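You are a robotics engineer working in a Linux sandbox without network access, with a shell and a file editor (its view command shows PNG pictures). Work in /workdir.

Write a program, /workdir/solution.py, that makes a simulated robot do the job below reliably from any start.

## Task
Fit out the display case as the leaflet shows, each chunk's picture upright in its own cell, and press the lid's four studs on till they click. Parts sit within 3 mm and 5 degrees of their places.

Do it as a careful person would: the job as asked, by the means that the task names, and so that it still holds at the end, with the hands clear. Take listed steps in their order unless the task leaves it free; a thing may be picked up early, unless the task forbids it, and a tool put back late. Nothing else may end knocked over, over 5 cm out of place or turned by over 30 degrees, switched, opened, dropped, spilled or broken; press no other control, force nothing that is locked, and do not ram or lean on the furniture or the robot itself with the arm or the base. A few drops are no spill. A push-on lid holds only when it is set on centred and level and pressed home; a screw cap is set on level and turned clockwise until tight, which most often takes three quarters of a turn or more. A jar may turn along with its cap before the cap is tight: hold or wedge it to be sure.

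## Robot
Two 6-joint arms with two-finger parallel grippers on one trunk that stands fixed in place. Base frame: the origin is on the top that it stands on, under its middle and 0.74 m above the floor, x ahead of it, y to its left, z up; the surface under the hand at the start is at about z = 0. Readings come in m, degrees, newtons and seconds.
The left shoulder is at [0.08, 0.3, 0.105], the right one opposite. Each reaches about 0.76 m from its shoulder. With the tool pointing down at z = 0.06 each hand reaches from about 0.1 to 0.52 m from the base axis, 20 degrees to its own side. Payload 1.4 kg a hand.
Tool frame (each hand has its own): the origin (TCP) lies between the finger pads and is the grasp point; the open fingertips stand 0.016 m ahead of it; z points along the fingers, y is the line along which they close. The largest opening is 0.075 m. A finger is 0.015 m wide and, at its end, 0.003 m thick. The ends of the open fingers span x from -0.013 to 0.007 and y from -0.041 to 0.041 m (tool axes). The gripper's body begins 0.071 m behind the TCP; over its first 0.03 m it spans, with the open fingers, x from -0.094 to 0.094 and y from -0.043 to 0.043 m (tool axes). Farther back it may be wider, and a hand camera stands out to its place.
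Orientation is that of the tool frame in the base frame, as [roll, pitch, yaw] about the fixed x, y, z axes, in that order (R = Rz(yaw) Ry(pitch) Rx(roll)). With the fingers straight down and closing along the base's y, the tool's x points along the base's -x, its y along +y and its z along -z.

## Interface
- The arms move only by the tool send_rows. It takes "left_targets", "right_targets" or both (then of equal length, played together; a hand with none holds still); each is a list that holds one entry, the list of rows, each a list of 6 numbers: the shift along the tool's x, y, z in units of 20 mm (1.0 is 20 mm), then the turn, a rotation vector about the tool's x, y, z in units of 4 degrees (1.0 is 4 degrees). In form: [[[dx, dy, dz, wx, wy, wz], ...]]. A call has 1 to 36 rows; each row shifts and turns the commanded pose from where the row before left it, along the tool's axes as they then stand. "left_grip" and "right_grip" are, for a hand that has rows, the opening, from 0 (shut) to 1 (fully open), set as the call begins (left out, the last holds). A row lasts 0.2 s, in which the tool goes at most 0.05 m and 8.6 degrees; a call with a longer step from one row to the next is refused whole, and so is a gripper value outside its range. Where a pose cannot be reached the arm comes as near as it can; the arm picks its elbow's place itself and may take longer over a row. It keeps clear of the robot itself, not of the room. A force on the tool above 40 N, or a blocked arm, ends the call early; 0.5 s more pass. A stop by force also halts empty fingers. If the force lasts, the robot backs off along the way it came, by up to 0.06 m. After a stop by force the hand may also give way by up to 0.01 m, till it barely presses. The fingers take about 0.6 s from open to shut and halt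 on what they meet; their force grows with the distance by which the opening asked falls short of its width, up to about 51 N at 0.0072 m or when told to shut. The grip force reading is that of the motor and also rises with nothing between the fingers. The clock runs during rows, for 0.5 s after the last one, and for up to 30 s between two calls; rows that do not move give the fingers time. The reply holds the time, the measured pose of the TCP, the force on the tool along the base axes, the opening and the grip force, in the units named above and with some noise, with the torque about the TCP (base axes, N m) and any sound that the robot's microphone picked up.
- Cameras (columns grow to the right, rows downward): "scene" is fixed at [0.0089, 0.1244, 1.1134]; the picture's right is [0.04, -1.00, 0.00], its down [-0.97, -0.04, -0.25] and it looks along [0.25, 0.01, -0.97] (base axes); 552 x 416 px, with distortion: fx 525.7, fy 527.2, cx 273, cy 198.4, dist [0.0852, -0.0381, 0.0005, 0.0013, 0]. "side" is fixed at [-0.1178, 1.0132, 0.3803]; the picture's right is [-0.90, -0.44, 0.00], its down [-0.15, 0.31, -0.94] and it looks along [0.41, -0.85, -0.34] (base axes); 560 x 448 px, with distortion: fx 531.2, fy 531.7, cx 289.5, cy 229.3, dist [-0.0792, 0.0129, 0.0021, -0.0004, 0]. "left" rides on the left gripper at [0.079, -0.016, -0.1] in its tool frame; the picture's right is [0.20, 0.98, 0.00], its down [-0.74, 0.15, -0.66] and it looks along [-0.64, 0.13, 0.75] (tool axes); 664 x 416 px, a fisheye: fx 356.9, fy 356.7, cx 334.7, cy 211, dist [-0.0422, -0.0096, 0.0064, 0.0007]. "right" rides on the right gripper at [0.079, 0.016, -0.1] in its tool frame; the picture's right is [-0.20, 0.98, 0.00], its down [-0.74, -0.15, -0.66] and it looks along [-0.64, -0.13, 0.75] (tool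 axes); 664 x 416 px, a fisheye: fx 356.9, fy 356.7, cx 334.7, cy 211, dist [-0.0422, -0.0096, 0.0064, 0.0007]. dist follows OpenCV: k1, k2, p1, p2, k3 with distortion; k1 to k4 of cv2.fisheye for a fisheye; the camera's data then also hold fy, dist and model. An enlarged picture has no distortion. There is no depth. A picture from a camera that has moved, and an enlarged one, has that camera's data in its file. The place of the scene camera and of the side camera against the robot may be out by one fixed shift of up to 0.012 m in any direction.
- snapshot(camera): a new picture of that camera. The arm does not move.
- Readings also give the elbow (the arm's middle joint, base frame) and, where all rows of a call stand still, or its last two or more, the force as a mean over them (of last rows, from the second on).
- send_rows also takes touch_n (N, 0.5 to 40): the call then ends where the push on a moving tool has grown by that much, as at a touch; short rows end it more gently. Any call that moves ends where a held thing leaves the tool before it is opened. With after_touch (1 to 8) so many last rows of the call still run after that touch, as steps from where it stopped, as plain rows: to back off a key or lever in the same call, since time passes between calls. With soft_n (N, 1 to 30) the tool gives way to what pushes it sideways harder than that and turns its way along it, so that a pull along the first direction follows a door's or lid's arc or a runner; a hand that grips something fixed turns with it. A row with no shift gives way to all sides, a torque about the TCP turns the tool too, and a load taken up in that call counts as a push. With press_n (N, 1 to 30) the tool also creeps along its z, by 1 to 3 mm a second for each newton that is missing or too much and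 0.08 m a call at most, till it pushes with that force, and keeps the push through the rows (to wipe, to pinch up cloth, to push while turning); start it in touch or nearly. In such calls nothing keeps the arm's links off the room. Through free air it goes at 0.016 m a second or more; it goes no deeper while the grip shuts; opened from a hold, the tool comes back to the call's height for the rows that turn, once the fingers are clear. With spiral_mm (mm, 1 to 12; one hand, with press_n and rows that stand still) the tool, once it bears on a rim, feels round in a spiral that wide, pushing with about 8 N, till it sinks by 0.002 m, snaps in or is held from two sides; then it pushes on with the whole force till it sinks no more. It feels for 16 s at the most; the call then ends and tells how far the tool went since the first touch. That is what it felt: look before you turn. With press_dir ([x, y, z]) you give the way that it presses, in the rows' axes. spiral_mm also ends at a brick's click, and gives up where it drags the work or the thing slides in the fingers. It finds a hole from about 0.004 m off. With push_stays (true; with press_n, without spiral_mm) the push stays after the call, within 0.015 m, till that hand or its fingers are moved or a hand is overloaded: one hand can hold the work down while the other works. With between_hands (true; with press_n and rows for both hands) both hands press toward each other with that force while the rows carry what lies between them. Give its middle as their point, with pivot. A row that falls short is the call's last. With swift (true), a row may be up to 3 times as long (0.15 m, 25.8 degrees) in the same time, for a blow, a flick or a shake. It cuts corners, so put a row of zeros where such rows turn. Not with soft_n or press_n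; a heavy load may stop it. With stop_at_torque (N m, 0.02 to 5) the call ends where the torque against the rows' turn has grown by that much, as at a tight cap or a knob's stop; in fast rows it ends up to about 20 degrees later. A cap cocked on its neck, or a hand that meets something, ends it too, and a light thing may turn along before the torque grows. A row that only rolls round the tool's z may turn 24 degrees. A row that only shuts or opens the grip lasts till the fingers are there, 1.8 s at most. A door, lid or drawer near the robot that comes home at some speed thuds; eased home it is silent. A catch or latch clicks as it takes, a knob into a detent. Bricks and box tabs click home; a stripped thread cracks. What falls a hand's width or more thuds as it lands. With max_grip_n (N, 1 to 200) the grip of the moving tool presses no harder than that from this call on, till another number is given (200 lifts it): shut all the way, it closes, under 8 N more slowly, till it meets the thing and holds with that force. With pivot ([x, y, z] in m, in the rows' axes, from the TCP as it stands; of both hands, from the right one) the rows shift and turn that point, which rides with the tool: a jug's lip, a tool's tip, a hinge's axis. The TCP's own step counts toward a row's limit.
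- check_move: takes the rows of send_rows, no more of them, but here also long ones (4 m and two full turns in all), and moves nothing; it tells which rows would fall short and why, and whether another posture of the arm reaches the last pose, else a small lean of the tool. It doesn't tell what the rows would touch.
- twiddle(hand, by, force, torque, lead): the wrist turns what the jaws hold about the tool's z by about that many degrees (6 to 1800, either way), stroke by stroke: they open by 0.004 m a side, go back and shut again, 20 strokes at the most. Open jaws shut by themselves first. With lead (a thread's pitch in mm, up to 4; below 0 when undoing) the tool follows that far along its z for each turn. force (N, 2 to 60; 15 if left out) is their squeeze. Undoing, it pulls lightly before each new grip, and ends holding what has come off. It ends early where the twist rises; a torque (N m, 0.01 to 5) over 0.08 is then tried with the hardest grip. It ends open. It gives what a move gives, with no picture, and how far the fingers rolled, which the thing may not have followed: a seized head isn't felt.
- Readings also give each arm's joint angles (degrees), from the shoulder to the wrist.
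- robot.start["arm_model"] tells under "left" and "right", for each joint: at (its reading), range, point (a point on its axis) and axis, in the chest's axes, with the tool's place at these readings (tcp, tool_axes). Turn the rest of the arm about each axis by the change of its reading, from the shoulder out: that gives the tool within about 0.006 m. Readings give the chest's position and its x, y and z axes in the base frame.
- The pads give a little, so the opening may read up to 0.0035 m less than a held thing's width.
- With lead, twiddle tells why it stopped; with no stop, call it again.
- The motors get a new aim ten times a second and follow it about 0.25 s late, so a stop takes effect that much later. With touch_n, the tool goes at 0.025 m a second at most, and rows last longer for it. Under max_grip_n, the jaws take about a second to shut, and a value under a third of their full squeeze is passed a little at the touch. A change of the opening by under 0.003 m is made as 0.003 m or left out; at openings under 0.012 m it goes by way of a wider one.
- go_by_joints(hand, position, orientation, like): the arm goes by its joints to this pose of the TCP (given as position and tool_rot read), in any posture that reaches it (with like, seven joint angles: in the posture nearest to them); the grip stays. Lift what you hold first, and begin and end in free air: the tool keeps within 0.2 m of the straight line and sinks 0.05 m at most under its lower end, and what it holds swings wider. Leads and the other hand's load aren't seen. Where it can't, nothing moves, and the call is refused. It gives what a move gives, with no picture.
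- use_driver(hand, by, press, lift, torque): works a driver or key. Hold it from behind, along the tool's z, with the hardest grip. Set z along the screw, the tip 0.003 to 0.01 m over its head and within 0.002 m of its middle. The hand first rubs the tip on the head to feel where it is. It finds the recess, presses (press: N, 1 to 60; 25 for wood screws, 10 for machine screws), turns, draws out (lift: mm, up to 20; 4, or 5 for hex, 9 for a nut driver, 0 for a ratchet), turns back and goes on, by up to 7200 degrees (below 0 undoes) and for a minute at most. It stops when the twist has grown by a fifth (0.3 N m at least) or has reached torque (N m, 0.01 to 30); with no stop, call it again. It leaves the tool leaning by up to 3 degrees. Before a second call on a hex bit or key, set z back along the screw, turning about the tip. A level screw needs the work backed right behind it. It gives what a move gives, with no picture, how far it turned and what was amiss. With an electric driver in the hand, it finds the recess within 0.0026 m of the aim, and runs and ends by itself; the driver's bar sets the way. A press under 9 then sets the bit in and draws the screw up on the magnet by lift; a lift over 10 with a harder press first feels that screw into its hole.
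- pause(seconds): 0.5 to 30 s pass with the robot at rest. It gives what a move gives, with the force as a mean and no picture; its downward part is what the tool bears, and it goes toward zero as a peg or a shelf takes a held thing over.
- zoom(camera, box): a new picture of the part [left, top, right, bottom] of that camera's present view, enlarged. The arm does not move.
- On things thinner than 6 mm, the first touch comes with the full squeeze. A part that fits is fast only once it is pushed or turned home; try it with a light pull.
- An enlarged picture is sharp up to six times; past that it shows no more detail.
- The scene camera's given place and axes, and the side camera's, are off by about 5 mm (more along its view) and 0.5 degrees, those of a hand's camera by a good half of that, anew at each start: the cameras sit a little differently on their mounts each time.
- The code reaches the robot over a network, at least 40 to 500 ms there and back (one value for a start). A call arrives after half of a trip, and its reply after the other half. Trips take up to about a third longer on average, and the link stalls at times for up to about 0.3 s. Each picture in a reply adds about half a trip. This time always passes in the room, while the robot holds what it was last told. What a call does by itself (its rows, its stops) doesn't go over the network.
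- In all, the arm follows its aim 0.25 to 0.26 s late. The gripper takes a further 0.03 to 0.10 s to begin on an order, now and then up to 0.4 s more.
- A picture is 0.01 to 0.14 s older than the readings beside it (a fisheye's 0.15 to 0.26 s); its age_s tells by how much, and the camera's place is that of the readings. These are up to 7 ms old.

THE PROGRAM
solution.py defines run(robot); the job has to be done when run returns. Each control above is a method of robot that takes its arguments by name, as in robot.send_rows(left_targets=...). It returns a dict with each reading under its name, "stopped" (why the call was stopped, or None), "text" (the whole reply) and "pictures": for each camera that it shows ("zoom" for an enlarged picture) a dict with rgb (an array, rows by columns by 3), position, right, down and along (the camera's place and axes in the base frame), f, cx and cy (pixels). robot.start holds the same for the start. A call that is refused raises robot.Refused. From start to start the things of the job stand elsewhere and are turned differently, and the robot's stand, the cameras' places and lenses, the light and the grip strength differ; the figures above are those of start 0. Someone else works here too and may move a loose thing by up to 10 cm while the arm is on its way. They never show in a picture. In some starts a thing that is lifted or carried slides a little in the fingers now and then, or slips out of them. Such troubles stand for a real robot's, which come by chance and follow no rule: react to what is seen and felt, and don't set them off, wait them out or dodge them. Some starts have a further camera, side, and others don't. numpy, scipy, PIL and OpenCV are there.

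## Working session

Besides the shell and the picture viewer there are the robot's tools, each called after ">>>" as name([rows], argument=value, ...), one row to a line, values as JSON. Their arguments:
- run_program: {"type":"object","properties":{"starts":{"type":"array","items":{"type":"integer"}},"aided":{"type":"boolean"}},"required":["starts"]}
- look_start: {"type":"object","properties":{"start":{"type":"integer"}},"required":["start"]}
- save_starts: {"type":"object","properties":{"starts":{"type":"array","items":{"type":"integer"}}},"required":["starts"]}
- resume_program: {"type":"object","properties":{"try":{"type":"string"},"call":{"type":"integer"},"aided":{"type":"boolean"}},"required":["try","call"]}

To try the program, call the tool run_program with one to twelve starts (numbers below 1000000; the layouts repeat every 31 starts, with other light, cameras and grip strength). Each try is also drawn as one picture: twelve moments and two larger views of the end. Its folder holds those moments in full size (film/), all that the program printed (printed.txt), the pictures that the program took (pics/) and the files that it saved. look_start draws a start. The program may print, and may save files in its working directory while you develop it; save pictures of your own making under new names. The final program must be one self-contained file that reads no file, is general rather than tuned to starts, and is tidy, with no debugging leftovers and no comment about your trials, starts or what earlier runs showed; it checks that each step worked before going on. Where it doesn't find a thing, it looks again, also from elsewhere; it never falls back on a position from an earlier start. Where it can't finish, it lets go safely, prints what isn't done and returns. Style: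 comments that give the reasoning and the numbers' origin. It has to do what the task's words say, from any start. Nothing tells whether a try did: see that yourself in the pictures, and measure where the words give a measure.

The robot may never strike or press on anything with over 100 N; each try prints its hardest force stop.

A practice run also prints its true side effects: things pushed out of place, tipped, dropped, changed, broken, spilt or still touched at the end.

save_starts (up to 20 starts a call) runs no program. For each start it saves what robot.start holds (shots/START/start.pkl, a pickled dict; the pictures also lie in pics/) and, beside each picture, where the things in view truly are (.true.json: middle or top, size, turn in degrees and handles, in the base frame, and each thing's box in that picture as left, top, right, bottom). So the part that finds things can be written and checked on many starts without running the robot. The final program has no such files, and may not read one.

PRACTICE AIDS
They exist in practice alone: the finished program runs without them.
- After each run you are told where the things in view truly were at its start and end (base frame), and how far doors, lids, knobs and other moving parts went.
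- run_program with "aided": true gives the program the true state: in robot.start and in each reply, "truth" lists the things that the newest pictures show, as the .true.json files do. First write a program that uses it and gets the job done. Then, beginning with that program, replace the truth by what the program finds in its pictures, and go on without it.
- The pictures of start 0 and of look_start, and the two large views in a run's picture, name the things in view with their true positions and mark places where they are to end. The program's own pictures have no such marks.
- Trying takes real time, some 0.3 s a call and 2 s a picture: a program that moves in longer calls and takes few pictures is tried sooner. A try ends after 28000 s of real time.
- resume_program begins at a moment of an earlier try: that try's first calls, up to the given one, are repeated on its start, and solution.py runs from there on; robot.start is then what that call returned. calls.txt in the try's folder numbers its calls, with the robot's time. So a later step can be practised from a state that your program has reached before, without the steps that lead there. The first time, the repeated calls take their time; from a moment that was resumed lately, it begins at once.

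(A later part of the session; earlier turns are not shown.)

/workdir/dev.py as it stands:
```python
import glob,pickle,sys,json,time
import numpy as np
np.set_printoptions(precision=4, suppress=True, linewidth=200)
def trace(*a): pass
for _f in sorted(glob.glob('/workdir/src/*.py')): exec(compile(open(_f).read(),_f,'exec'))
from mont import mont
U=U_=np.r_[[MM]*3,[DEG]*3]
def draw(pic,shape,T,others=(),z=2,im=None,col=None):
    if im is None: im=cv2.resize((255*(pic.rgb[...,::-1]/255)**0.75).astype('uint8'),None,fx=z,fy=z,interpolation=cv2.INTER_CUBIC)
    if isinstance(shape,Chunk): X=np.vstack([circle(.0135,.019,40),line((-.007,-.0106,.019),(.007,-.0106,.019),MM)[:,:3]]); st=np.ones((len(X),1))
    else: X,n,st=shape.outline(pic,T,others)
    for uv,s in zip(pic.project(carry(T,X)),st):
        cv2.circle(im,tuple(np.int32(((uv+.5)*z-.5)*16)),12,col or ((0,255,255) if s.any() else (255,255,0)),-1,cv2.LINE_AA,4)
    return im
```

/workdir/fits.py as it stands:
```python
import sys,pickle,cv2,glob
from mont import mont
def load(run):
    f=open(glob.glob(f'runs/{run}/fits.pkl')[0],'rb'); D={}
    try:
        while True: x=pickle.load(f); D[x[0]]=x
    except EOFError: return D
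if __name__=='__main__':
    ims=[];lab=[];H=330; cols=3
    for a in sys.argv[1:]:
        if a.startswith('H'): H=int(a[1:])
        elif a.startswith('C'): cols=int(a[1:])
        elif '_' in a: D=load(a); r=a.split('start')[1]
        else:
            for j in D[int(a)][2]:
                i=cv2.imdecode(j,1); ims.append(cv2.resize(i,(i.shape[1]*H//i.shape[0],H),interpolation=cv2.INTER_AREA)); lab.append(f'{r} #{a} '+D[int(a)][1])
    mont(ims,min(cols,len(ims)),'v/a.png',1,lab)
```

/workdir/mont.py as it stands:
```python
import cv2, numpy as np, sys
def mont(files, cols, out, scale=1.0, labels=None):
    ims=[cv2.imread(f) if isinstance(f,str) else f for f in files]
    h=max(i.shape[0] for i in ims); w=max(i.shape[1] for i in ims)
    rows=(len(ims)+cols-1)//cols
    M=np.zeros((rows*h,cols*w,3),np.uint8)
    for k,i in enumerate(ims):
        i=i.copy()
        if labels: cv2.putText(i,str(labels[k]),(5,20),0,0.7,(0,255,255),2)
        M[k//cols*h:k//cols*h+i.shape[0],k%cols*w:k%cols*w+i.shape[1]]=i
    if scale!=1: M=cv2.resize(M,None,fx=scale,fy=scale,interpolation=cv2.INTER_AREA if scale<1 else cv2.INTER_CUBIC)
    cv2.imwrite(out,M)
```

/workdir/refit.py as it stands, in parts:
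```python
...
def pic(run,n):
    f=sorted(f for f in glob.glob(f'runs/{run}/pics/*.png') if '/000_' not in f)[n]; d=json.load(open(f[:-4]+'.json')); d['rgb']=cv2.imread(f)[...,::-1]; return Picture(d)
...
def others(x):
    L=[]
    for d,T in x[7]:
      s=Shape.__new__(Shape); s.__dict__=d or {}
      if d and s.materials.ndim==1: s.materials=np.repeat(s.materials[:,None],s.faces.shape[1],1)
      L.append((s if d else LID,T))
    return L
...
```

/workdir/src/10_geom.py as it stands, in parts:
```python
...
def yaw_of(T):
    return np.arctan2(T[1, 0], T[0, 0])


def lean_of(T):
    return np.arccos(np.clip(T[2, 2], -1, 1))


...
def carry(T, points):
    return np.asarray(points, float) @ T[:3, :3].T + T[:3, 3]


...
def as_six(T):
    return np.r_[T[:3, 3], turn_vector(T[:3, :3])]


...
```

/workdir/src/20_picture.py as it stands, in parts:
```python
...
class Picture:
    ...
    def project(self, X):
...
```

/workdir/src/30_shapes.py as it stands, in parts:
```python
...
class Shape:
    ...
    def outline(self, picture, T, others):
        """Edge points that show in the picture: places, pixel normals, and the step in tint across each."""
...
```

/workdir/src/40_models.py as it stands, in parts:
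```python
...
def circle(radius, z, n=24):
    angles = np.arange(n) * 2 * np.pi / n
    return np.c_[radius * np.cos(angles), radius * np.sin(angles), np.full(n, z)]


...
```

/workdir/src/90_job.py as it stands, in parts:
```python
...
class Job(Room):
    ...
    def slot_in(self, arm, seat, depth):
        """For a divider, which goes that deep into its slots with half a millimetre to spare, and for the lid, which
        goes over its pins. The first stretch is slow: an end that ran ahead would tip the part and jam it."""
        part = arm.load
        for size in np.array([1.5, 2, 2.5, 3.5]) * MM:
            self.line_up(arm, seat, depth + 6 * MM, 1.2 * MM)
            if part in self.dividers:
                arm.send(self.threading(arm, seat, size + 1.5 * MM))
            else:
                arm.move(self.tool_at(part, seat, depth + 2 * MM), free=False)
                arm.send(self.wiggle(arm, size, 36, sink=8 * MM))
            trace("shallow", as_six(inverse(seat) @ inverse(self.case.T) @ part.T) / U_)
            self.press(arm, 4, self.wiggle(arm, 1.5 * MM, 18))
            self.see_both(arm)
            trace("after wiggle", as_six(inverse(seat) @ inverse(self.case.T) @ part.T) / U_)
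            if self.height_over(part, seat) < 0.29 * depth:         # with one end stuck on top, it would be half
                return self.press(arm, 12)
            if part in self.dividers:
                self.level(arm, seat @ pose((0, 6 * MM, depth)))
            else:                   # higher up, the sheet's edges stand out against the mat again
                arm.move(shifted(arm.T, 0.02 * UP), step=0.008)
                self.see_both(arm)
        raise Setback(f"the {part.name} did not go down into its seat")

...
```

```bash
cd /workdir && for d in runs/043_* runs/039_* runs/03[5-8]*; do [ -f $d/log.txt ] || continue; echo -n "$(basename $d): $(grep -h 'plan lid' $d/log.txt | tail -1 | awk '{print $(NF-3),$(NF-1)}') "; sed -n '/plan lid/,/LEFT lid/p' $d/log.txt | grep -E "shallow|after wiggle" | head -8| tr -d '[]' | sed 's/after wiggle/aw/' | awk '{printf "%s(%.1f %.1f %.1f) ", ($3=="aw"?">":"| "), $4,$5,$6}'; echo; done | grep "|"
```

```text
043_start100: right 35 | (-0.0 -0.0 6.2) >(1.0 -0.6 1.0) 
043_start101: left 0 | (-0.4 0.1 6.1) >(-0.1 -0.2 -0.6) 
043_start102: left 5 | (-0.8 0.2 4.5) >(0.0 0.4 -0.9) 
043_start103: right 30 | (4.4 -1.9 9.6) >(6.5 -2.0 9.5) | (6.2 -2.1 9.7) >(6.8 -2.8 9.7) | (6.7 -2.0 11.3) >(6.1 -1.3 9.7) | (5.7 -1.4 10.1) >(6.1 -0.9 9.9) 
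043_start104: right 20 | (-1.2 -0.2 8.7) >(-1.1 0.4 1.0) 
043_start105: right 35 | (1.9 -2.5 11.7) >(2.6 -4.2 12.0) | (0.2 -0.2 6.1) >(0.9 -0.8 1.1) 
043_start106: left 0 | (1.5 0.3 8.3) >(0.2 0.6 9.1) | (-0.9 0.1 4.0) >(-1.0 0.4 -1.0) 
043_start88: right 25 | (0.4 0.7 5.7) >(1.7 0.8 0.7) 
043_start93: right 25 | (-0.7 -1.1 8.6) >(-0.5 -0.6 0.8) 
043_start97: right 20 | (-1.1 -1.5 9.1) >(-1.0 -2.8 9.0) | (-0.9 -3.3 9.1) >(-1.0 -3.8 8.9) | (-0.9 -2.8 8.5) >(-1.1 -3.9 8.3) | (-2.4 -3.8 8.6) >(-2.7 -3.7 -2.2) 
043_start98: left 10 | (-0.8 -0.5 5.6) >(-0.3 0.5 -0.4) 
043_start99: right 25 | (-0.1 0.3 6.5) >(0.6 -0.1 1.0) 
039_start76: right 20 | (-0.3 -0.7 8.8) >(-0.3 -0.7 0.7) 
039_start87: left 0 | (-0.4 -0.3 6.0) >(-0.9 -0.7 -0.5) 
039_start88: right 25 | (-0.1 -0.2 6.1) >(1.2 0.9 0.8) 
039_start89: right 20 | (-0.4 -1.9 5.1) >(-1.3 -1.9 -1.6) 
039_start90: right 35 | (2.4 -0.5 9.9) >(3.2 -2.3 -0.2) 
039_start91: left 5 | (0.7 1.0 4.3) >(0.4 0.1 0.6) 
039_start92: right 30 | (-0.6 -0.4 4.0) >(0.8 -1.0 0.9) 
039_start93: right 25 | (-0.3 -0.3 5.5) >(-0.7 -0.6 0.8) 
039_start94: right 30 | (-0.3 0.7 3.1) >(1.3 -0.6 1.2) 
039_start95: right 20 | (-0.5 -0.8 6.1) >(-0.1 -0.8 1.2) 
039_start96: right 30 | (-1.0 0.3 3.3) >(1.0 0.4 1.0) 
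039_start97: right 20 | (-1.6 -2.7 8.7) >(-1.8 -3.4 8.9) | (-1.7 -4.3 8.7) >(-1.7 -5.0 8.9) | (-1.9 -2.6 8.7) >(-3.2 -3.2 -2.1) 
035_start1: left 1 | (1.3 -2.8 7.5) >(3.3 -2.8 0.5) | (-0.6 -0.8 5.5) >(-0.1 -1.1 -0.8) 
035_start19: right 25 | (2.0 -1.2 9.5) >(0.1 -1.6 9.7) | (1.5 -1.7 9.2) >(0.4 -4.6 9.5) | (1.7 -2.7 9.3) >(0.4 -3.6 9.8) | (2.8 -3.7 8.8) >(2.4 -5.0 9.4) 
035_start55: right 1 | (0.1 0.1 5.0) >(0.4 -0.0 0.9) 
035_start6: left 1 | (-0.2 0.8 7.0) >(-0.9 0.5 1.0) | (0.9 0.2 5.8) >(0.3 -0.0 -0.7) | (0.5 -1.0 5.5) >(0.1 0.3 -0.6) 
035_start68: left 0 | (-0.1 -0.0 5.5) >(0.9 -1.0 1.0) | (0.1 -0.3 6.5) >(-1.1 0.3 -0.9) 
036_start64: right 0 | (0.3 -0.2 6.1) >(0.5 -0.8 0.4) 
036_start71: left 0 | (-1.5 1.0 9.2) >(-0.4 1.6 9.7) | (-1.7 2.6 9.1) >(-0.8 2.9 9.2) | (-1.0 2.7 8.9) >(-0.7 3.5 9.0) | (-4.1 3.8 8.8) >(-3.6 3.8 9.9) 
036_start72: left 0 | (1.0 -1.2 5.6) >(0.8 -0.3 1.0) 
036_start73: left 2 | (-0.8 -0.2 5.5) >(-0.9 -0.6 0.3) 
036_start74: left 0 | (-1.1 0.3 5.5) >(-0.5 0.7 -0.3) 
036_start75: left 3 | (0.2 0.1 6.2) >(0.6 -0.4 -0.1) 
036_start76: left 0 | (1.6 -0.6 10.4) >(-0.5 -1.1 11.2) | (-0.9 0.4 5.5) >(-1.2 0.2 -0.6) 
037_start73: right 20 | (-0.2 -0.3 5.9) >(-0.8 0.8 1.2) 
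037_start77: left 5 | (0.5 0.4 6.0) >(0.2 0.8 -1.3) 
037_start78: right 30 | (-1.4 -2.2 5.8) >(-0.4 -2.6 -0.7) 
037_start79: right 0 | (1.1 -0.5 9.4) >(1.3 -1.5 10.1) | (0.4 -2.0 5.8) >(2.1 -2.5 5.3) | (0.2 -2.4 9.2) >(-0.1 -2.7 10.0) | (-1.0 -3.9 9.0) >(0.1 -4.2 9.7) 
037_start80: right 30 | (-0.4 0.7 7.5) >(-1.7 0.4 0.8) 
037_start81: left 5 | (1.2 -0.5 8.4) >(0.6 -1.2 9.2) | (1.7 1.9 7.2) >(1.7 1.4 4.3) | (0.5 -3.4 8.9) >(-0.1 -4.5 9.2) | (2.7 1.3 6.9) >(2.6 -0.1 5.2) 
037_start82: right 25 | (-0.7 1.0 7.0) >(-1.3 0.3 0.3) 
037_start83: left 0 | (0.3 0.2 5.8) >(0.7 0.2 0.4) 
037_start84: right 20 | (-0.4 -0.3 7.0) >(0.4 0.1 1.0) 
037_start85: left 10 | (4.0 -1.2 10.9) >(6.4 -3.0 10.9) | (2.4 -2.0 6.5) | (0.2 -0.6 5.3) >(0.6 -0.4 0.7) 
037_start86: right 0 | (0.3 -0.1 7.8) >(-0.1 0.7 -0.2) 
```

```bash
cd /workdir && export OMP_NUM_THREADS=1 PYTHONPATH=.:$PYTHONPATH && python fits.py 043_start103 281 283 287 293 H520 C2 && sed -n 100,135p src/40_models.py; grep -n "class LidPart" -A32 src/80_parts.py; ls runs/043_start103
```

```text
class Lid(Shape):
    """The clear sheet with its knob. The sheet hides nothing; it makes what lies behind it paler and bluer."""

    HAZE = np.array([0.06, 0.15, 0.10])

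    def __init__(self):
        sheet = box((-149, 149), (-75, 75), (0, 3)), SHEET
        self.sheet, self.knob = Shape([sheet]), Turned([(8, 3), (10.8, 11), (10.8, 23)])
        super().__init__([sheet, (box((-9, 9), (-9, 9), (3, 23)), BRASS)], [loop(rectangle(0.149, 0.075, LID_THICKNESS))])

    def cast(self, T, rays):
        return self.knob.cast(T, rays)

    def outline(self, picture, T, others):
        edges, outward = self.edges.copy(), np.cross(self.edges[:, 3:], UP)
        edges[((inverse(T)[:3, 3] - edges[:, :3]) * outward).sum(1) > 0, 2] = 0     # near sides end at their foot
        X, uv, normal = edge_pixels(picture, T, edges)
        out = picture.project(carry(T, edges[:, :3] + MM * outward)) - uv
        normal *= -np.sign((out * normal).sum(1, keepdims=True))
        distance, behind, _ = cast([(self, T)] + list(others), unit(X))
        keep = picture.inside(uv) & (distance > np.linalg.norm(X, axis=1)) & (behind == MAT)
        for side in -4, 4:
            keep &= cast(others, picture.rays(uv + side * normal))[1] == MAT
        sheet = edges[keep, :3], normal[keep], np.tile(self.HAZE, (keep.sum(), 1))
        return tuple(map(np.vstack, zip(sheet, self.knob.outline(picture, T, [*others, (self.sheet, T)]))))


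SYMBOL_Y, BAR_Y = 1.8, -10.6        # mm; a chunk's picture is a symbol with a bar under it


def ring(n, radii):
    angles, r = np.arange(n) * 2 * np.pi / n, np.resize(radii, n)
    return np.c_[r * np.sin(angles), SYMBOL_Y + r * np.cos(angles)]

193:class LidPart(Part):
194-    stencil, level, reach, pitch, enough, depth = staticmethod(brass_stencil), 0.0135, 0.024, 2 * MM, 0.4, 0.03
195-    least = 60
196-    upright = Lie(LID, (0.017, 0.024), 0.04, *grip_set([(yaw, 0) for yaw in range(0, 360, 30)], range(-10, 41, 5), 7))
197-
198-    def guesses(self, picture, area):
199-        for knob in super().guesses(picture, area):
200-            yaw, haze = lid_yaw(picture, knob[:3, 3])
201-            if haze > 0.2:
202-                yield knob @ standing(0, 0, yaw)
203-
204-    fallen_spots = guesses
205-
206-    def lies_at(self, spot):
207-        return [(spot, self.upright, 3 * DEG)]
208-
209-
210-class Stud(RoundPart):
211-    stencil, level, reach, pitch, enough, depth = staticmethod(brass_stencil), 0.008, 0.024, 2 * MM, 0.45, 0.02
212-    upright = Lie(STUD, (0.012, 0.018), 0.032, *grip_set([(yaw, 0) for yaw in range(0, 360, 15)], range(-30, 56, 5), 4))
213-    on_side, on_head = (Tipped(STUD, angle, (0.012, 0.018), 0.032) for angle in (90, 180))
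214-    cornered = Cornered(STUD, (0.012, 0.022), 0.025)
215-
216-    @property
217-    def seats(self):
218-        return [self.seat @ standing(0, 0, yaw * DEG) for yaw in range(0, 360, 15)]
219-
220-    def could_be(self, picture, T, share, others):
221-        """So small an outline also fits many a corner of other things, but a stud is brassy and stands by itself."""
222-        brassy = brass_like(tint(picture.sample(picture.pixel(carry(T, STUD.spread_points(0.6, 4 * MM)))))).mean()
223-        alone = all(shape.clearance(place, carry(T, STUD.middle[None]))[0] > 0.012 for shape, place in others)
224-        return brassy > 0.2 and (self.handled or (alone and (picture.camera == "scene" or share > 0.75)))
225-
calls.txt
film
film.png
fits.pkl
log.txt
meas.pkl
over.pkl
pics
printed.txt
solution.py
state1.pkl
state10.pkl
state11.pkl
state12.pkl
state13.pkl
state14.pkl
state15.pkl
state16.pkl
state17.pkl
state18.pkl
state19.pkl
state2.pkl
state20.pkl
state21.pkl
state22.pkl
state23.pkl
state24.pkl
state25.pkl
state26.pkl
state27.pkl
state28.pkl
state29.pkl
state3.pkl
state30.pkl
state31.pkl
state32.pkl
state33.pkl
state34.pkl
state35.pkl
state36.pkl
state37.pkl
state38.pkl
state4.pkl
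state5.pkl
state6.pkl
state7.pkl
state8.pkl
state9.pkl
```

View /workdir/v/a.png

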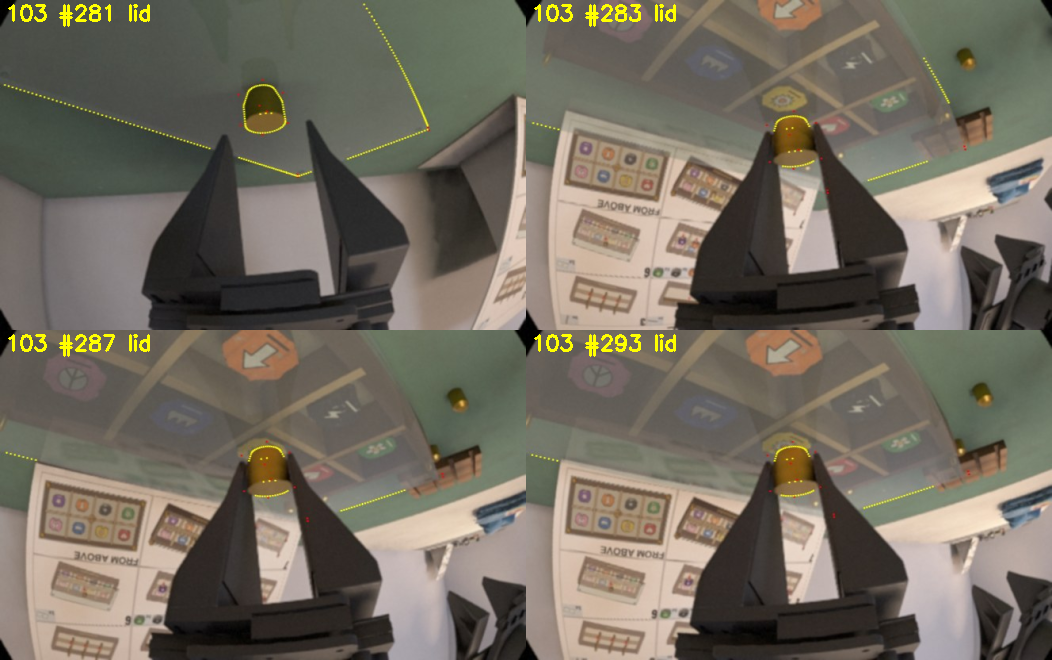

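```bash
cd /workdir && export OMP_NUM_THREADS=1 PYTHONPATH=.:$PYTHONPATH && cat fits.py; cat > l2.py <<'EOF'
import pickle,sys
from dev import *
np.set_printoptions(precision=1,suppress=True,linewidth=200)
f=open('runs/%s/meas.pkl'%sys.argv[1],'rb'); M=[]
while 1:
    try: M.append(pickle.load(f))
    except EOFError: break
for m in M:
    if int(sys.argv[2])<=m['n']<=int(sys.argv[3]):
        T=m['truth']; l=[t for t in T if t['name'].startswith('clear' if m['name']=='lid' else 'disp')]
        print(m['n'],m['name'],m['T'][:3,3]/MM,'%.1f'%(yaw_of(m['T'])/DEG),'lean %.1f'%(lean_of(m['T'])/DEG),*( (np.array(l[0]['centre'])/MM,l[0]['yaw'],l[0]['tilt']) if l else ()), 'inhand',as_six(m['cam']@m['G'])/np.r_[[MM]*3,[DEG]*3] if m['held'] else '')
EOF
python l2.py 043_start103 279 300;  python fits.py 043_start103 282 283 292 293 H660 C2
```

```text
import sys,pickle,cv2,glob
from mont import mont
def load(run):
    f=open(glob.glob(f'runs/{run}/fits.pkl')[0],'rb'); D={}
    try:
        while True: x=pickle.load(f); D[x[0]]=x
    except EOFError: return D
if __name__=='__main__':
    ims=[];lab=[];H=330; cols=3
    for a in sys.argv[1:]:
        if a.startswith('H'): H=int(a[1:])
        elif a.startswith('C'): cols=int(a[1:])
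        elif '_' in a: D=load(a); r=a.split('start')[1]
        else:
            for j in D[int(a)][2]:
                i=cv2.imdecode(j,1); ims.append(cv2.resize(i,(i.shape[1]*H//i.shape[0],H),interpolation=cv2.INTER_AREA)); lab.append(f'{r} #{a} '+D[int(a)][1])
    mont(ims,min(cols,len(ims)),'v/a.png',1,lab)
279 orange chunk [296.4 139.3   7.6] -90.7 lean 0.2 [338. 162.  24.] -93.0 0 inhand 
280 lid [ 545.  -176.2   -0. ] 47.1 lean 0.0 [ 546. -193.   12.] 45.0 0 inhand 
281 lid [ 545.1 -176.    -0. ] 47.2 lean 0.0 [ 546. -193.   12.] 45.0 0 inhand 
282 case [327.6 172.    0. ] -90.8 lean 0.2 [338. 162.  24.] -93.0 0 inhand 
283 lid [321.9 162.2  76.8] 89.3 lean 0.8 [332. 153.  87.] 87.0 1 inhand [   6.    -0.5   25.3  -41.6 -144.7   11.9]
284 case [327.7 171.7   0.1] -90.8 lean 0.2 [338. 162.  24.] -93.0 0 inhand 
285 lid [330.2 172.   54.3] 89.4 lean 0.5 [339. 161.  66.] 86.0 1 inhand [   5.1   -0.5   26.5  -42.2 -144.6   12.2]
286 case [327.6 171.6   0.1] -90.8 lean 0.2 [338. 162.  24.] -93.0 0 inhand 
287 lid [327.5 171.3  51. ] 89.0 lean 0.5 [335. 159.  64.] 85.0 1 inhand [   4.9   -0.3   26.8  -42.4 -144.7   12.1]
288 case [327.5 171.6   0.1] -90.9 lean 0.2 [338. 162.  24.] -93.0 0 inhand 
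289 lid [330.  177.6  45.3] 89.1 lean 1.6 [337. 165.  59.] 84.0 0 inhand [   4.9   -0.5   27.   -41.9 -143.4   12.6]
290 case [327.9 171.    0.1] -90.9 lean 0.2 [338. 162.  24.] -93.0 0 inhand 
291 lid [327.8 173.   61.3] 89.1 lean 0.9 [334. 161.  75.] 84.0 1 inhand [   5.2   -0.5   26.7  -42.  -143.3   12.7]
292 case [328.1 171.1   0.1] -90.9 lean 0.2 [338. 162.  24.] -93.0 0 inhand 
293 lid [328.6 172.5  53.5] 89.2 lean 0.3 [335. 160.  67.] 84.0 1 inhand [   5.    -0.5   26.9  -42.1 -143.3   12.8]
295 case [328.1 171.2   0.1] -90.9 lean 0.2 [338. 162.  24.] -93.0 0 inhand 
296 lid [326.8 169.2  49.8] 89.1 lean 0.7 [334. 157.  63.] 84.0 1 inhand [   5.2   -0.4   26.7  -42.1 -143.4   12.8]
297 case [327.9 171.3   0.1] -90.9 lean 0.2 [338. 162.  24.] -93.0 0 inhand 
298 lid [328.9 171.8  56.2] 89.0 lean 0.5 [335. 159.  69.] 84.0 1 inhand [   5.4   -0.5   26.4  -42.1 -143.3   12.9]
300 case [328.  171.3   0.1] -90.9 lean 0.2 [338. 162.  24.] -93.0 0 inhand 
```

View /workdir/v/a.png

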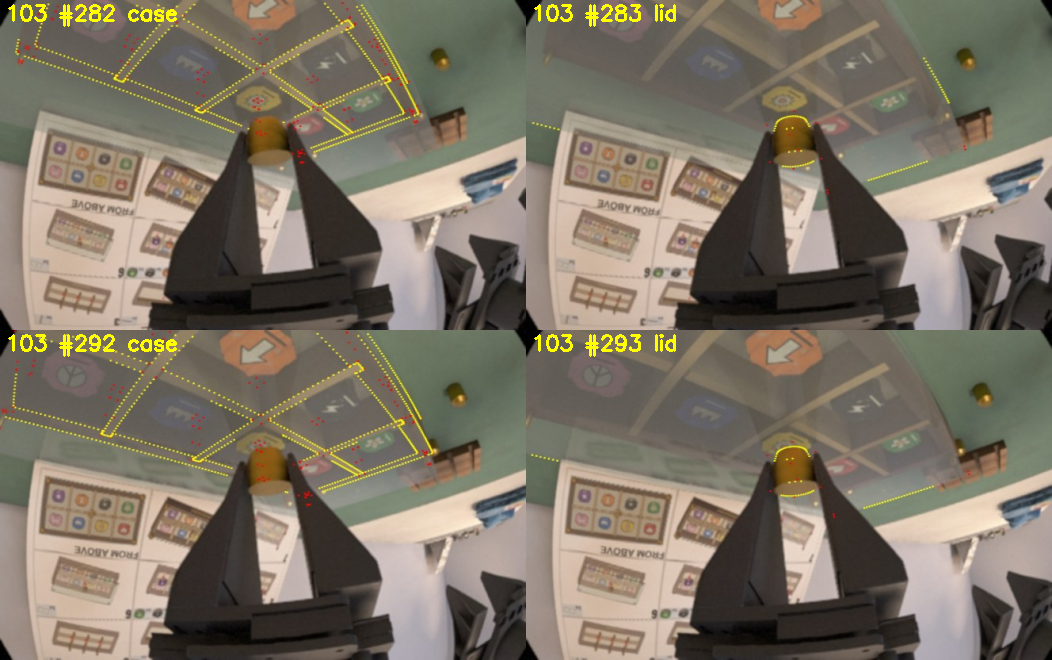

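```bash
cd /workdir && cat why.py; cat refit.py | head -40; grep -n "def settle_in" -B2 -A16 src/80_parts.py; grep -n "def fit_edges" -A62 src/30_shapes.py; ls runs/043_start103/pics | wc -l
```

```text
# why.py run n.. : found (green) / unfound (red) edge points of a refit
from refit import *
import dev
def why(run,n,L,re=True):
    x=L[n]; sh=shape_of(x[1]); f=refit(run,x); p=pic(run,x[3][-1]); T=f.T
    X,nm,st=sh.outline(p,T,others(x)); uv=p.project(carry(T,X)); o,w=find_steps(p,uv,nm,st,5)
    im=np.ascontiguousarray((255*(p.rgb[...,::-1]/255)**0.75).astype('uint8'))
    for a,b,oo,ww in zip(uv,nm,o,w):
        k=(ww*np.exp(-oo**2/8)).argmax(); ok=ww[k]>.25
        cv2.circle(im,tuple(np.int32((a+ok*oo[k]*b)*16)),14,(0,255,0) if ok and abs(oo[k])<1.2 else (0,255,255) if ok else (0,0,255),-1,cv2.LINE_AA,4)
    print(run,n,'%.2f'%f.share,int(f.count),(as_six(inverse(x[4])@f.T)/U).round(1))
    return cv2.resize(im,(664,416)) if im.shape[0]!=416 else im
if __name__=='__main__':
    ims=[]
    for a in sys.argv[1:]:
        if 'start' in a: run=a; L=load(a)
        else: ims.append(why(run,int(a),L))
    if len(ims)%2: ims.append(ims[0]*0)
    cv2.imwrite('v/a.png',np.vstack([np.hstack(ims[k:k+2]) for k in range(0,len(ims),2)]))
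from dev import *
from fits import load
import os; ND=[int(os.environ.get('ND',0))]; DIV=[(LONG_DIVIDER,pose(FLOOR*UP))]+[(SHORT_DIVIDER,standing(x*CELL_PITCH,0,np.pi/2,FLOOR)) for x in (0,-1,1)]
def pic(run,n):
    f=sorted(f for f in glob.glob(f'runs/{run}/pics/*.png') if '/000_' not in f)[n]; d=json.load(open(f[:-4]+'.json')); d['rgb']=cv2.imread(f)[...,::-1]; return Picture(d)
def shape_of(name): return Chunk(name.split()[0]) if 'chunk' in name else {'case':case_shape(DIV[:ND[0]]),'lid':LID,'long':LONG_DIVIDER,'short':SHORT_DIVIDER,'stud':STUD,'pin':PIN,'leaflet':LEAFLET}.get(name.split()[0])
def others(x):
    L=[]
    for d,T in x[7]:
      s=Shape.__new__(Shape); s.__dict__=d or {}
      if d and s.materials.ndim==1: s.materials=np.repeat(s.materials[:,None],s.faces.shape[1],1)
      L.append((s if d else LID,T))
    return L
def refit(run,x):
    L=others(x); return shape_of(x[1]).fit(pic(run,x[3][-1]),x[4],x[6]+spread(0.05*MM,0.02*DEG),lambda T:L)
86-        return [(self.lie, self.lie.opening, 0), (self.lie, self.lie.width[1] + MM, 3)]
87-
88:    def settle_in(self, planned):
89-        """Closing fingers draw a part to their middle and may turn it a little."""
90-        self.local = shifted(self.local, [0, -carry(self.local, self.shape.middle)[1], 0])
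91-        self.loosen(self.gives[0] * MM, np.array(self.gives[1:]) * DEG)
92-
93-    def correct(self, change):
94-        turns = not isinstance(self.shape, Turned)      # a round part's turn is mine to choose
95-        super().correct(change * [1, 1, 1, 1, 1, turns])
96-
97-
98-def divider_lies(shape, tip_height, offset, flat_shape, flat_offsets):
99-    """A divider is held by its faces. When it lies flat it can only be taken by its edges, beside its notches."""
100-    by_faces = grip_set(BOTH_WAYS, range(-30, 36, 5), tip_height, offsets=[offset])
101-    by_edges = grip_set(BOTH_WAYS, range(-20, 21, 10), 0.6, (0.7, 13), np.outer(flat_offsets, [1, -1]).ravel())
102-    return Lie(shape, (3 * MM, 8 * MM), 0.02, *by_faces), Lie(flat_shape, (0.025, 0.031), 0.044, *by_edges, about(0, np.pi / 2))
103-
104-
--
127-        return [(spot @ way @ self.flat.T, self.flat, 2 * DEG) for way in (np.eye(4), HALF_TURN)]
128-
129:    def settle_in(self, planned):
130-        super().settle_in(planned)
131-        if self.lie is self.upright:        # its faces lie on the pads
132-            self.assume(self.parent, planned, [0.1, 0.3 * MM, 0.1], [0.5 * DEG, 1.0, 0.3 * DEG])
133-        else:
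134-            self.loosen(0, [4 * DEG, DEG, DEG])
135-
136-
137-class LongDivider(Divider):
138-    # Held between the middle notch and the next.
139-    upright, flat = divider_lies(LONG_DIVIDER, 12, -18, LONG_FLAT, (22, 48, 92, 120))
140-
141-
142-class ShortDivider(Divider):
143-    # Held off its middle, so that the fingers end up beside the long divider.
144-    upright, flat = divider_lies(SHORT_DIVIDER, 14, 27, SHORT_FLAT, (30, 15, 52))
145-
167:def fit_edges(picture, shape, guess, cov, others=lambda T: (), rounds=4):
168-    """Move a shape from a guessed pose (with covariance) until its edges lie on the picture's edges.
169-    others(T) lists the (shape, pose) pairs around it."""
170-    prior, T, open_cov = np.linalg.inv(cov), guess, cov
171-    trials = np.random.default_rng(0).standard_normal((3000, 6))
172-    for stage in range(rounds):
173-        X, normal, step = shape.outline(picture, T, others(T))
174-        if len(X) < 8:
175-            return Fit(guess, cov)
176-        uv = picture.project(carry(T, X))
177-        gradient = np.stack([((picture.project(carry(T, X + 1e-5 * e)) - uv) * normal).sum(1) / 1e-5 for e in np.eye(3)], 1)
178-        J = np.c_[gradient, np.cross(X, gradient)]
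179-        width = np.sqrt(((J @ open_cov) * J).sum(1))
180-        offset, weight = find_steps(picture, uv, normal, step, int(np.clip(3 * width.max(), 5 if stage > 1 else 9, 70)))
181-        floor = np.maximum(0.6, shape.roughness * np.linalg.norm(gradient, axis=1))
182-        base = as_six(inverse(guess) @ T)
183-        x = np.zeros(6)
184-        if stage == 0 and np.median(width) > 1.5:
185-            x = search_edges(J, offset, weight, trials @ np.linalg.cholesky(cov).T, width, prior)
186-        for blur in (6, 4, 3, 2, 1.5, 1.2, 1, 1)[min(2 * stage, 4):]:
187-            sigma = (floor * blur)[:, None]
188-            miss = offset - (J @ x)[:, None]
189-            p = weight * np.exp(-0.5 * (miss / sigma) ** 2)
190-            sure = p.sum(1) / (p.sum(1) + 0.12)
191-            target = (p * offset).sum(1) / (p.sum(1) + 1e-12)
192-            Jw = J * (sure / sigma[:, 0] ** 2)[:, None] * min(0.5, 30 / len(J))     # neighbours share their errors
193-            information = Jw.T @ J
194-            x = np.linalg.solve(information + prior, Jw.T @ target - prior @ base)
195-        T = T @ nudge(x)
196-        open_cov = np.linalg.inv(information + prior)
197-    found = np.minimum((weight * (np.abs(miss) < 2 * sigma)).sum(1) / 0.25, 1)
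198-    return Fit(T, open_cov, information, (information + prior) @ as_six(inverse(guess) @ T),
199-               found.mean(), found.sum())
200-
201-
202-def search_edges(J, offset, weight, trials, width, prior):
203-    """Coarse to fine, the change of pose among many trials that brings most edge points near a step."""
204-    some = slice(None, None, max(1, len(J) // 200))
205-    J, offset, weight, width = J[some], offset[some], weight[some], width[some]
206-    grid, rows = np.arange(-80, 81), np.arange(len(J))
207-    best = np.zeros((1, 6))
208-    for scale in (1.3, 0.45, 0.18, 0.07):
209-        sigma = np.maximum(1.2, 0.25 * scale * width)[:, None, None]
210-        table = (weight[..., None] * np.exp(-0.5 * ((offset[..., None] - grid) / sigma) ** 2)).max(1)
211-        x = np.vstack([best, best[np.arange(len(trials)) % len(best)] + scale * trials])
212-        score = table[rows, np.clip(np.rint(x @ J.T).astype(int), -80, 80) + 80].mean(1)
213-        best = x[np.argsort(0.002 * ((x @ prior) * x).sum(1) - score)[:20]]
214-    return best[0]
215-
216-
400
```

```bash
cd /workdir && export OMP_NUM_THREADS=1 PYTHONPATH=.:$PYTHONPATH && ls runs/043_start103/pics | tail -3; grep -n "gives" src/80_parts.py; cat > l3.py <<'EOF'
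from refit import *
np.set_printoptions(precision=2,suppress=True,linewidth=200)
run=sys.argv[1]; L=load(run)
ims=[]
for n in map(int,sys.argv[2:]):
    x=L[n]; print(n,x[3],'prior sd',np.sqrt(np.diag(x[6]))/U)
    try: p=pic(run,x[3][-1])
    except Exception as e: print(e); continue
    im=np.ascontiguousarray((255*(p.rgb[...,::-1]/255)**0.75).astype('uint8')); im=cv2.resize(im,None,fx=2,fy=2,interpolation=cv2.INTER_CUBIC)
    for T,col in (x[4],(0,0,255)),(x[5],(0,255,255)):
        X,nm,st=LID.outline(p,T,others(x))
        for a in p.project(carry(T,np.vstack([X,LID.edges[::3,:3]]))): cv2.circle(im,tuple(np.int32((a*2+.5)*16)),14,col,-1,cv2.LINE_AA,4)
    ims.append(im[:560])
if ims: cv2.imwrite('v/a.png',np.vstack(ims))
EOF
python l3.py 043_start103 283 285
```

```text
578_left.png
582_scene.json
582_scene.png
69:    down into them. gives tells how far closing fingers may shift it (mm) and turn it about each axis (degrees)."""
71:    symmetric, gives, tolerance = True, (1.0, 0.7, 0.7, 1.0), np.array([6, 6, 9]) * MM
91:        self.loosen(self.gives[0] * MM, np.array(self.gives[1:]) * DEG)
163:    depth, gives, tolerance = 0.036, (1.5, 1.5, 1.5, 7.0), np.array([1.9, 1.9, 5]) * MM
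283 [161] prior sd [1.93 1.87 1.83 1.07 1.15 1.44]
285 [162] prior sd [0.87 0.63 0.67 0.61 0.67 0.65]
```

```bash
cd /workdir && ls runs/043_start103/pics | grep png | tr '\n' ' ' | cut -c1-3000 | tail -c 900
```

```text
right.png 394_right.png 399_right.png 407_left.png 409_left.png 415_left.png 417_left.png 421_left.png 423_left.png 425_left.png 427_left.png 429_left.png 432_left.png 434_left.png 436_left.png 442_left.png 444_left.png 448_left.png 450_left.png 453_left.png 456_right.png 458_right.png 463_right.png 465_right.png 468_right.png 471_right.png 474_right.png 477_left.png 479_left.png 482_right.png 484_right.png 490_right.png 493_right.png 495_right.png 499_right.png 501_right.png 503_right.png 505_right.png 507_right.png 511_right.png 514_right.png 516_right.png 520_right.png 522_right.png 524_right.png 526_right.png 530_right.png 532_right.png 536_right.png 538_right.png 540_right.png 542_right.png 544_right.png 548_right.png 550_right.png 552_right.png 554_right.png 556_right.png 561_right.png 563_right.png 565_right.png 567_right.png 571_right.png 572_zoom.png 578_left.png 582_scene.png 
```

View /workdir/v/a.png

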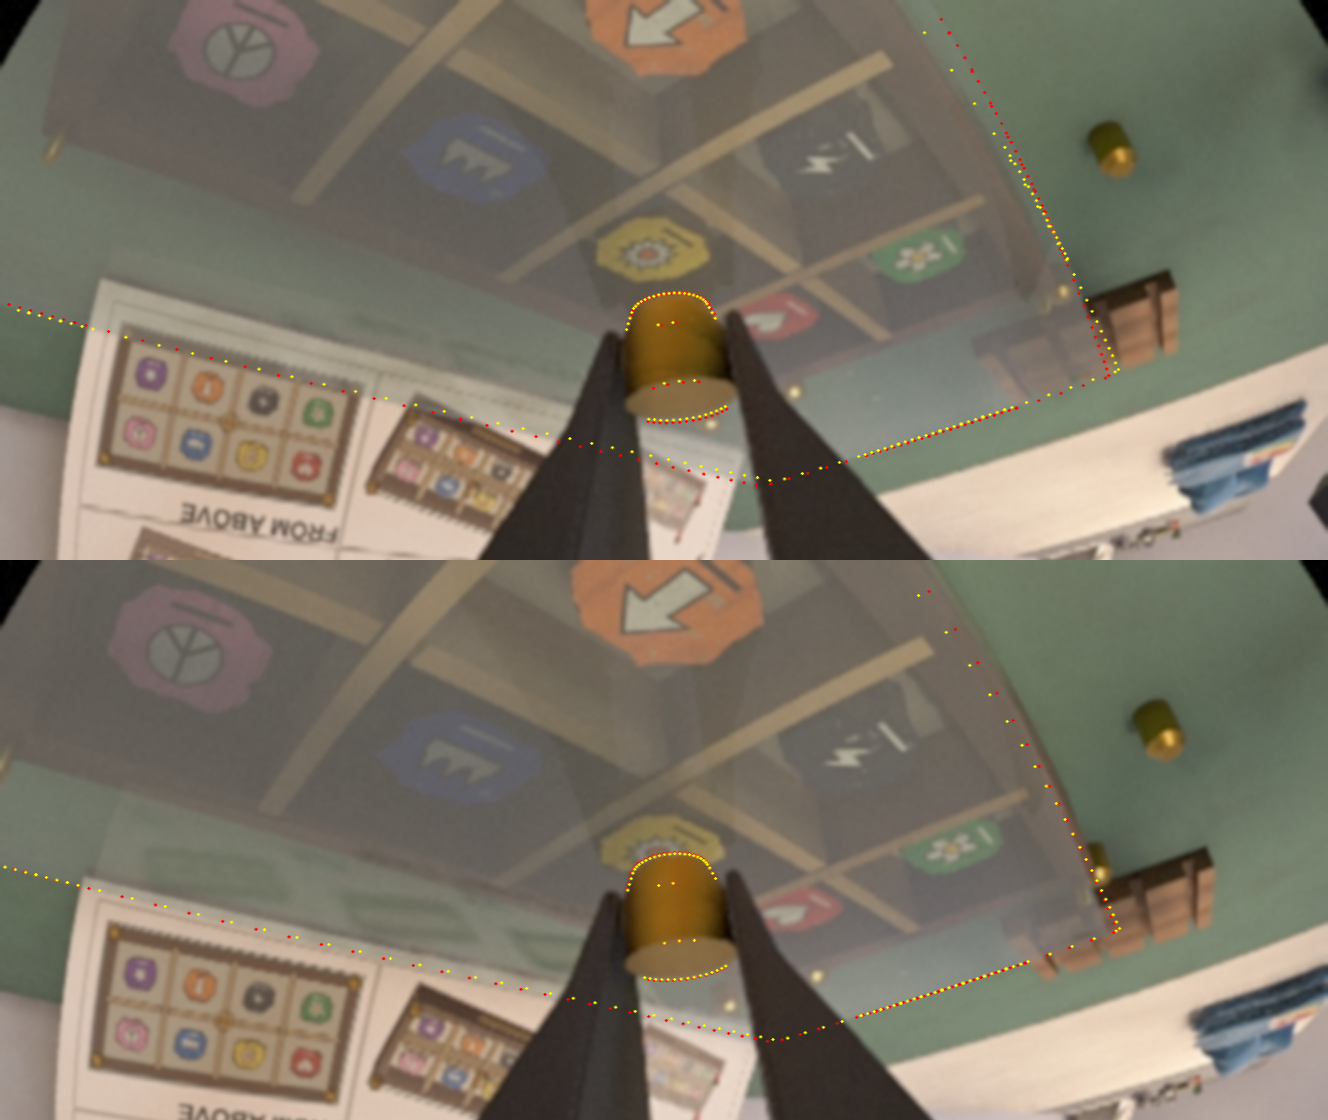

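```bash
cd /workdir && export OMP_NUM_THREADS=1 PYTHONPATH=.:$PYTHONPATH && for s in 97 105 100 93 99; do echo == $s; python l1.py 043_start$s | sed 's/\[[^]]*\] [-0-9.]* \[[^]]*\]$//' | head -$([ $s = 97 ] && echo 9 || echo 4); done; grep -n "class Turned" -A42 src/30_shapes.py
```

```text
== 97
260 [ -9.9 -10.3  81. ] -179.4 [-10.  -9.  91.] -179.0 1 
263 [ 1.6 -0.2 50. ] -179.9 [ 0. -2. 63.] -179.0 1 
265 [ 0.4  0.7 53.6] 179.9 [-2. -2. 67.] -179.0 1 
267 [ 1.1  1.3 54.5] -179.9 [-1. -2. 68.] -179.0 1 
270 [ 1.7  2.1 44.6] 179.9 [-2. -1. 59.] -179.0 0 
272 [-0.3  0.4 61.2] -179.9 [-3. -3. 75.] -179.0 1 
274 [-1.  -0.1 53.9] -179.7 [-3. -3. 68.] -179.0 1 
277 [ 1.   3.4 44.4] 179.8 [-2.  0. 59.] -179.0 0 
279 [-0.1  1.3 60.3] 179.9 [-3. -2. 74.] -179.0 1 
== 105
212 [ 7.1 -9.9 74.9] -179.5 [ 7.  -9.8 85. ] 1.0 1 
215 [ 1.5  1.6 53.1] 179.8 [ 1.4  1.7 64. ] 0.0 0 
218 [ 0.8 -0.5 50.6] -179.9 [-0.  0. 61.] 0.0 0 
221 [-3.2  4.2 47.6] 179.5 [-2.2  3.6 59. ] 0.0 0 
== 100
235 [18.9 -3.7 80.7] -179.2 [18.4 -4.7 92. ] 181.0 2 
237 [-0.1  3.1 48.7] 179.5 [ 0.9  2.1 60. ] 180.0 1 
239 [ 0.1 -0.7 53.4] 180.0 [ 1.1 -1.9 64. ] 180.0 1 
241 [-2.1  0.1 36.5] -179.8 [ 0. -0. 48.] 180.0 0 
== 93
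400 [ 7.8  4.4 84.2] 0.5 [ 7.2  2.5 93. ] 180.0 1 
402 [-2.   0.6 51.9] -0.3 [-2.   0.1 62. ] 179.0 1 
404 [ 1.5  1.3 49.3] 0.0 [ 1.1  0.9 60. ] 180.0 1 
406 [-0.6 -0.8 36.4] 0.0 [ 0.  0. 48.] 180.0 0 
== 99
217 [10.6 -5.4 79.1] -179.5 [ 9.1 -5.8 88. ] 0.0 1 
219 [-0.2  0.  49.4] 179.6 [-2.2 -0.6 60. ] -1.0 1 
221 [-0.5  1.1 54.7] 179.7 [-0.8  1.2 65. ] -1.0 1 
223 [ 0.4 -0.1 51.2] -180.0 [-0.2 -1.  62. ] 0.0 0 
```

```bash
cd /workdir && export OMP_NUM_THREADS=1 PYTHONPATH=.:$PYTHONPATH && grep -n "class Turned" -A40 src/40_models.py | head -60; ls -d runs/*/pics | wc -l; ls -d runs/03[5-9]*/pics runs/04*/pics | tr '\n' ' '
```

```text
77:class Turned(Shape):
78-    """A part that is round about its z, from (radius, height) pairs in millimetres."""
79-
80-    def __init__(self, profile, material=BRASS, roughness=Shape.roughness):
81-        rings = [circle(r * MM, z * MM) for r, z in profile]
82-        super().__init__([(np.vstack(rings), material)], [loop(corners)[::2] for corners in rings], berth=3 * MM)
83-        self.material, self.roughness = material, roughness
84-
85-    def outline(self, picture, T, others):
86-        uv = picture.project(carry(T, self.corners))
87-        around = cv2.convexHull(uv.astype(np.float32), returnPoints=False).ravel()
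88-        edges = loop(self.corners[around], 1.5 * MM)
89-        X, at, normal = edge_pixels(picture, T, edges)
90-        normal *= np.sign(((at - uv.mean(0)) * normal).sum(1, keepdims=True))
91-        distance, behind, _ = cast(others, picture.rays(at + 1.5 * normal))
92-        keep = picture.inside(at) & (distance > np.linalg.norm(X, axis=1) - 3 * MM) & (behind != HIDING)
93-        keep &= ~behind_sheet(others, X)
94-        found = edges[keep, :3], normal[keep], 0.7 * (TINTS[behind[keep]] - TINTS[self.material])    # its rim mirrors what is around
95-        # In a close-up, the rings where its slope changes show well inside that outline.
96-        X, at, normal = edge_pixels(picture, T, self.edges)
97-        keep = np.array([cv2.pointPolygonTest(np.float32(uv[around]), point, True) > 14 for point in at.tolist()])
98-        keep &= picture.inside(at) & (cast([(self, T)] + list(others), unit(X))[0] > np.linalg.norm(X, axis=1) - 0.5 * MM)
99-        return tuple(map(np.vstack, zip(found, (self.edges[keep, :3], normal[keep], 0 * X[keep]))))
100-
101-
102-class Lid(Shape):
103-    """The clear sheet with its knob. The sheet hides nothing; it makes what lies behind it paler and bluer."""
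104-
105-    HAZE = np.array([0.06, 0.15, 0.10])
106-
107-    def __init__(self):
108-        sheet = box((-149, 149), (-75, 75), (0, 3)), SHEET
109-        self.sheet, self.knob = Shape([sheet]), Turned([(8, 3), (10.8, 11), (10.8, 23)])
110-        super().__init__([sheet, (box((-9, 9), (-9, 9), (3, 23)), BRASS)], [loop(rectangle(0.149, 0.075, LID_THICKNESS))])
111-
112-    def cast(self, T, rays):
113-        return self.knob.cast(T, rays)
114-
115-    def outline(self, picture, T, others):
116-        edges, outward = self.edges.copy(), np.cross(self.edges[:, 3:], UP)
117-        edges[((inverse(T)[:3, 3] - edges[:, :3]) * outward).sum(1) > 0, 2] = 0     # near sides end at their foot
66
runs/035_start1/pics runs/035_start19/pics runs/035_start55/pics runs/035_start6/pics runs/035_start68/pics runs/035_start71/pics runs/036_start64/pics runs/036_start71/pics runs/036_start72/pics runs/036_start73/pics runs/036_start74/pics runs/036_start75/pics runs/036_start76/pics runs/036_start77/pics runs/037_start73/pics runs/037_start76/pics runs/037_start77/pics runs/037_start78/pics runs/037_start79/pics runs/037_start80/pics runs/037_start81/pics runs/037_start82/pics runs/037_start83/pics runs/037_start84/pics runs/037_start85/pics runs/037_start86/pics runs/038_start73/pics runs/038_start76/pics runs/038_start80/pics runs/038_start84/pics runs/038_start85/pics runs/038_start86/pics runs/039_start76/pics runs/039_start87/pics runs/039_start88/pics runs/039_start89/pics runs/039_start90/pics runs/039_start91/pics runs/039_start92/pics runs/039_start93/pics runs/039_start94/pics runs/039_start95/pics runs/039_start96/pics runs/039_start97/pics runs/043_start100/pics runs/043_start101/pics runs/043_start102/pics runs/043_start103/pics runs/043_start104/pics runs/043_start105/pics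 runs/043_start106/pics runs/043_start88/pics runs/043_start93/pics runs/043_start97/pics runs/043_start98/pics runs/043_start99/pics runs/044_start104/pics runs/045_start104/pics runs/046_start104/pics runs/047_start104/pics runs/048_start104/pics runs/049_start93/pics 
```

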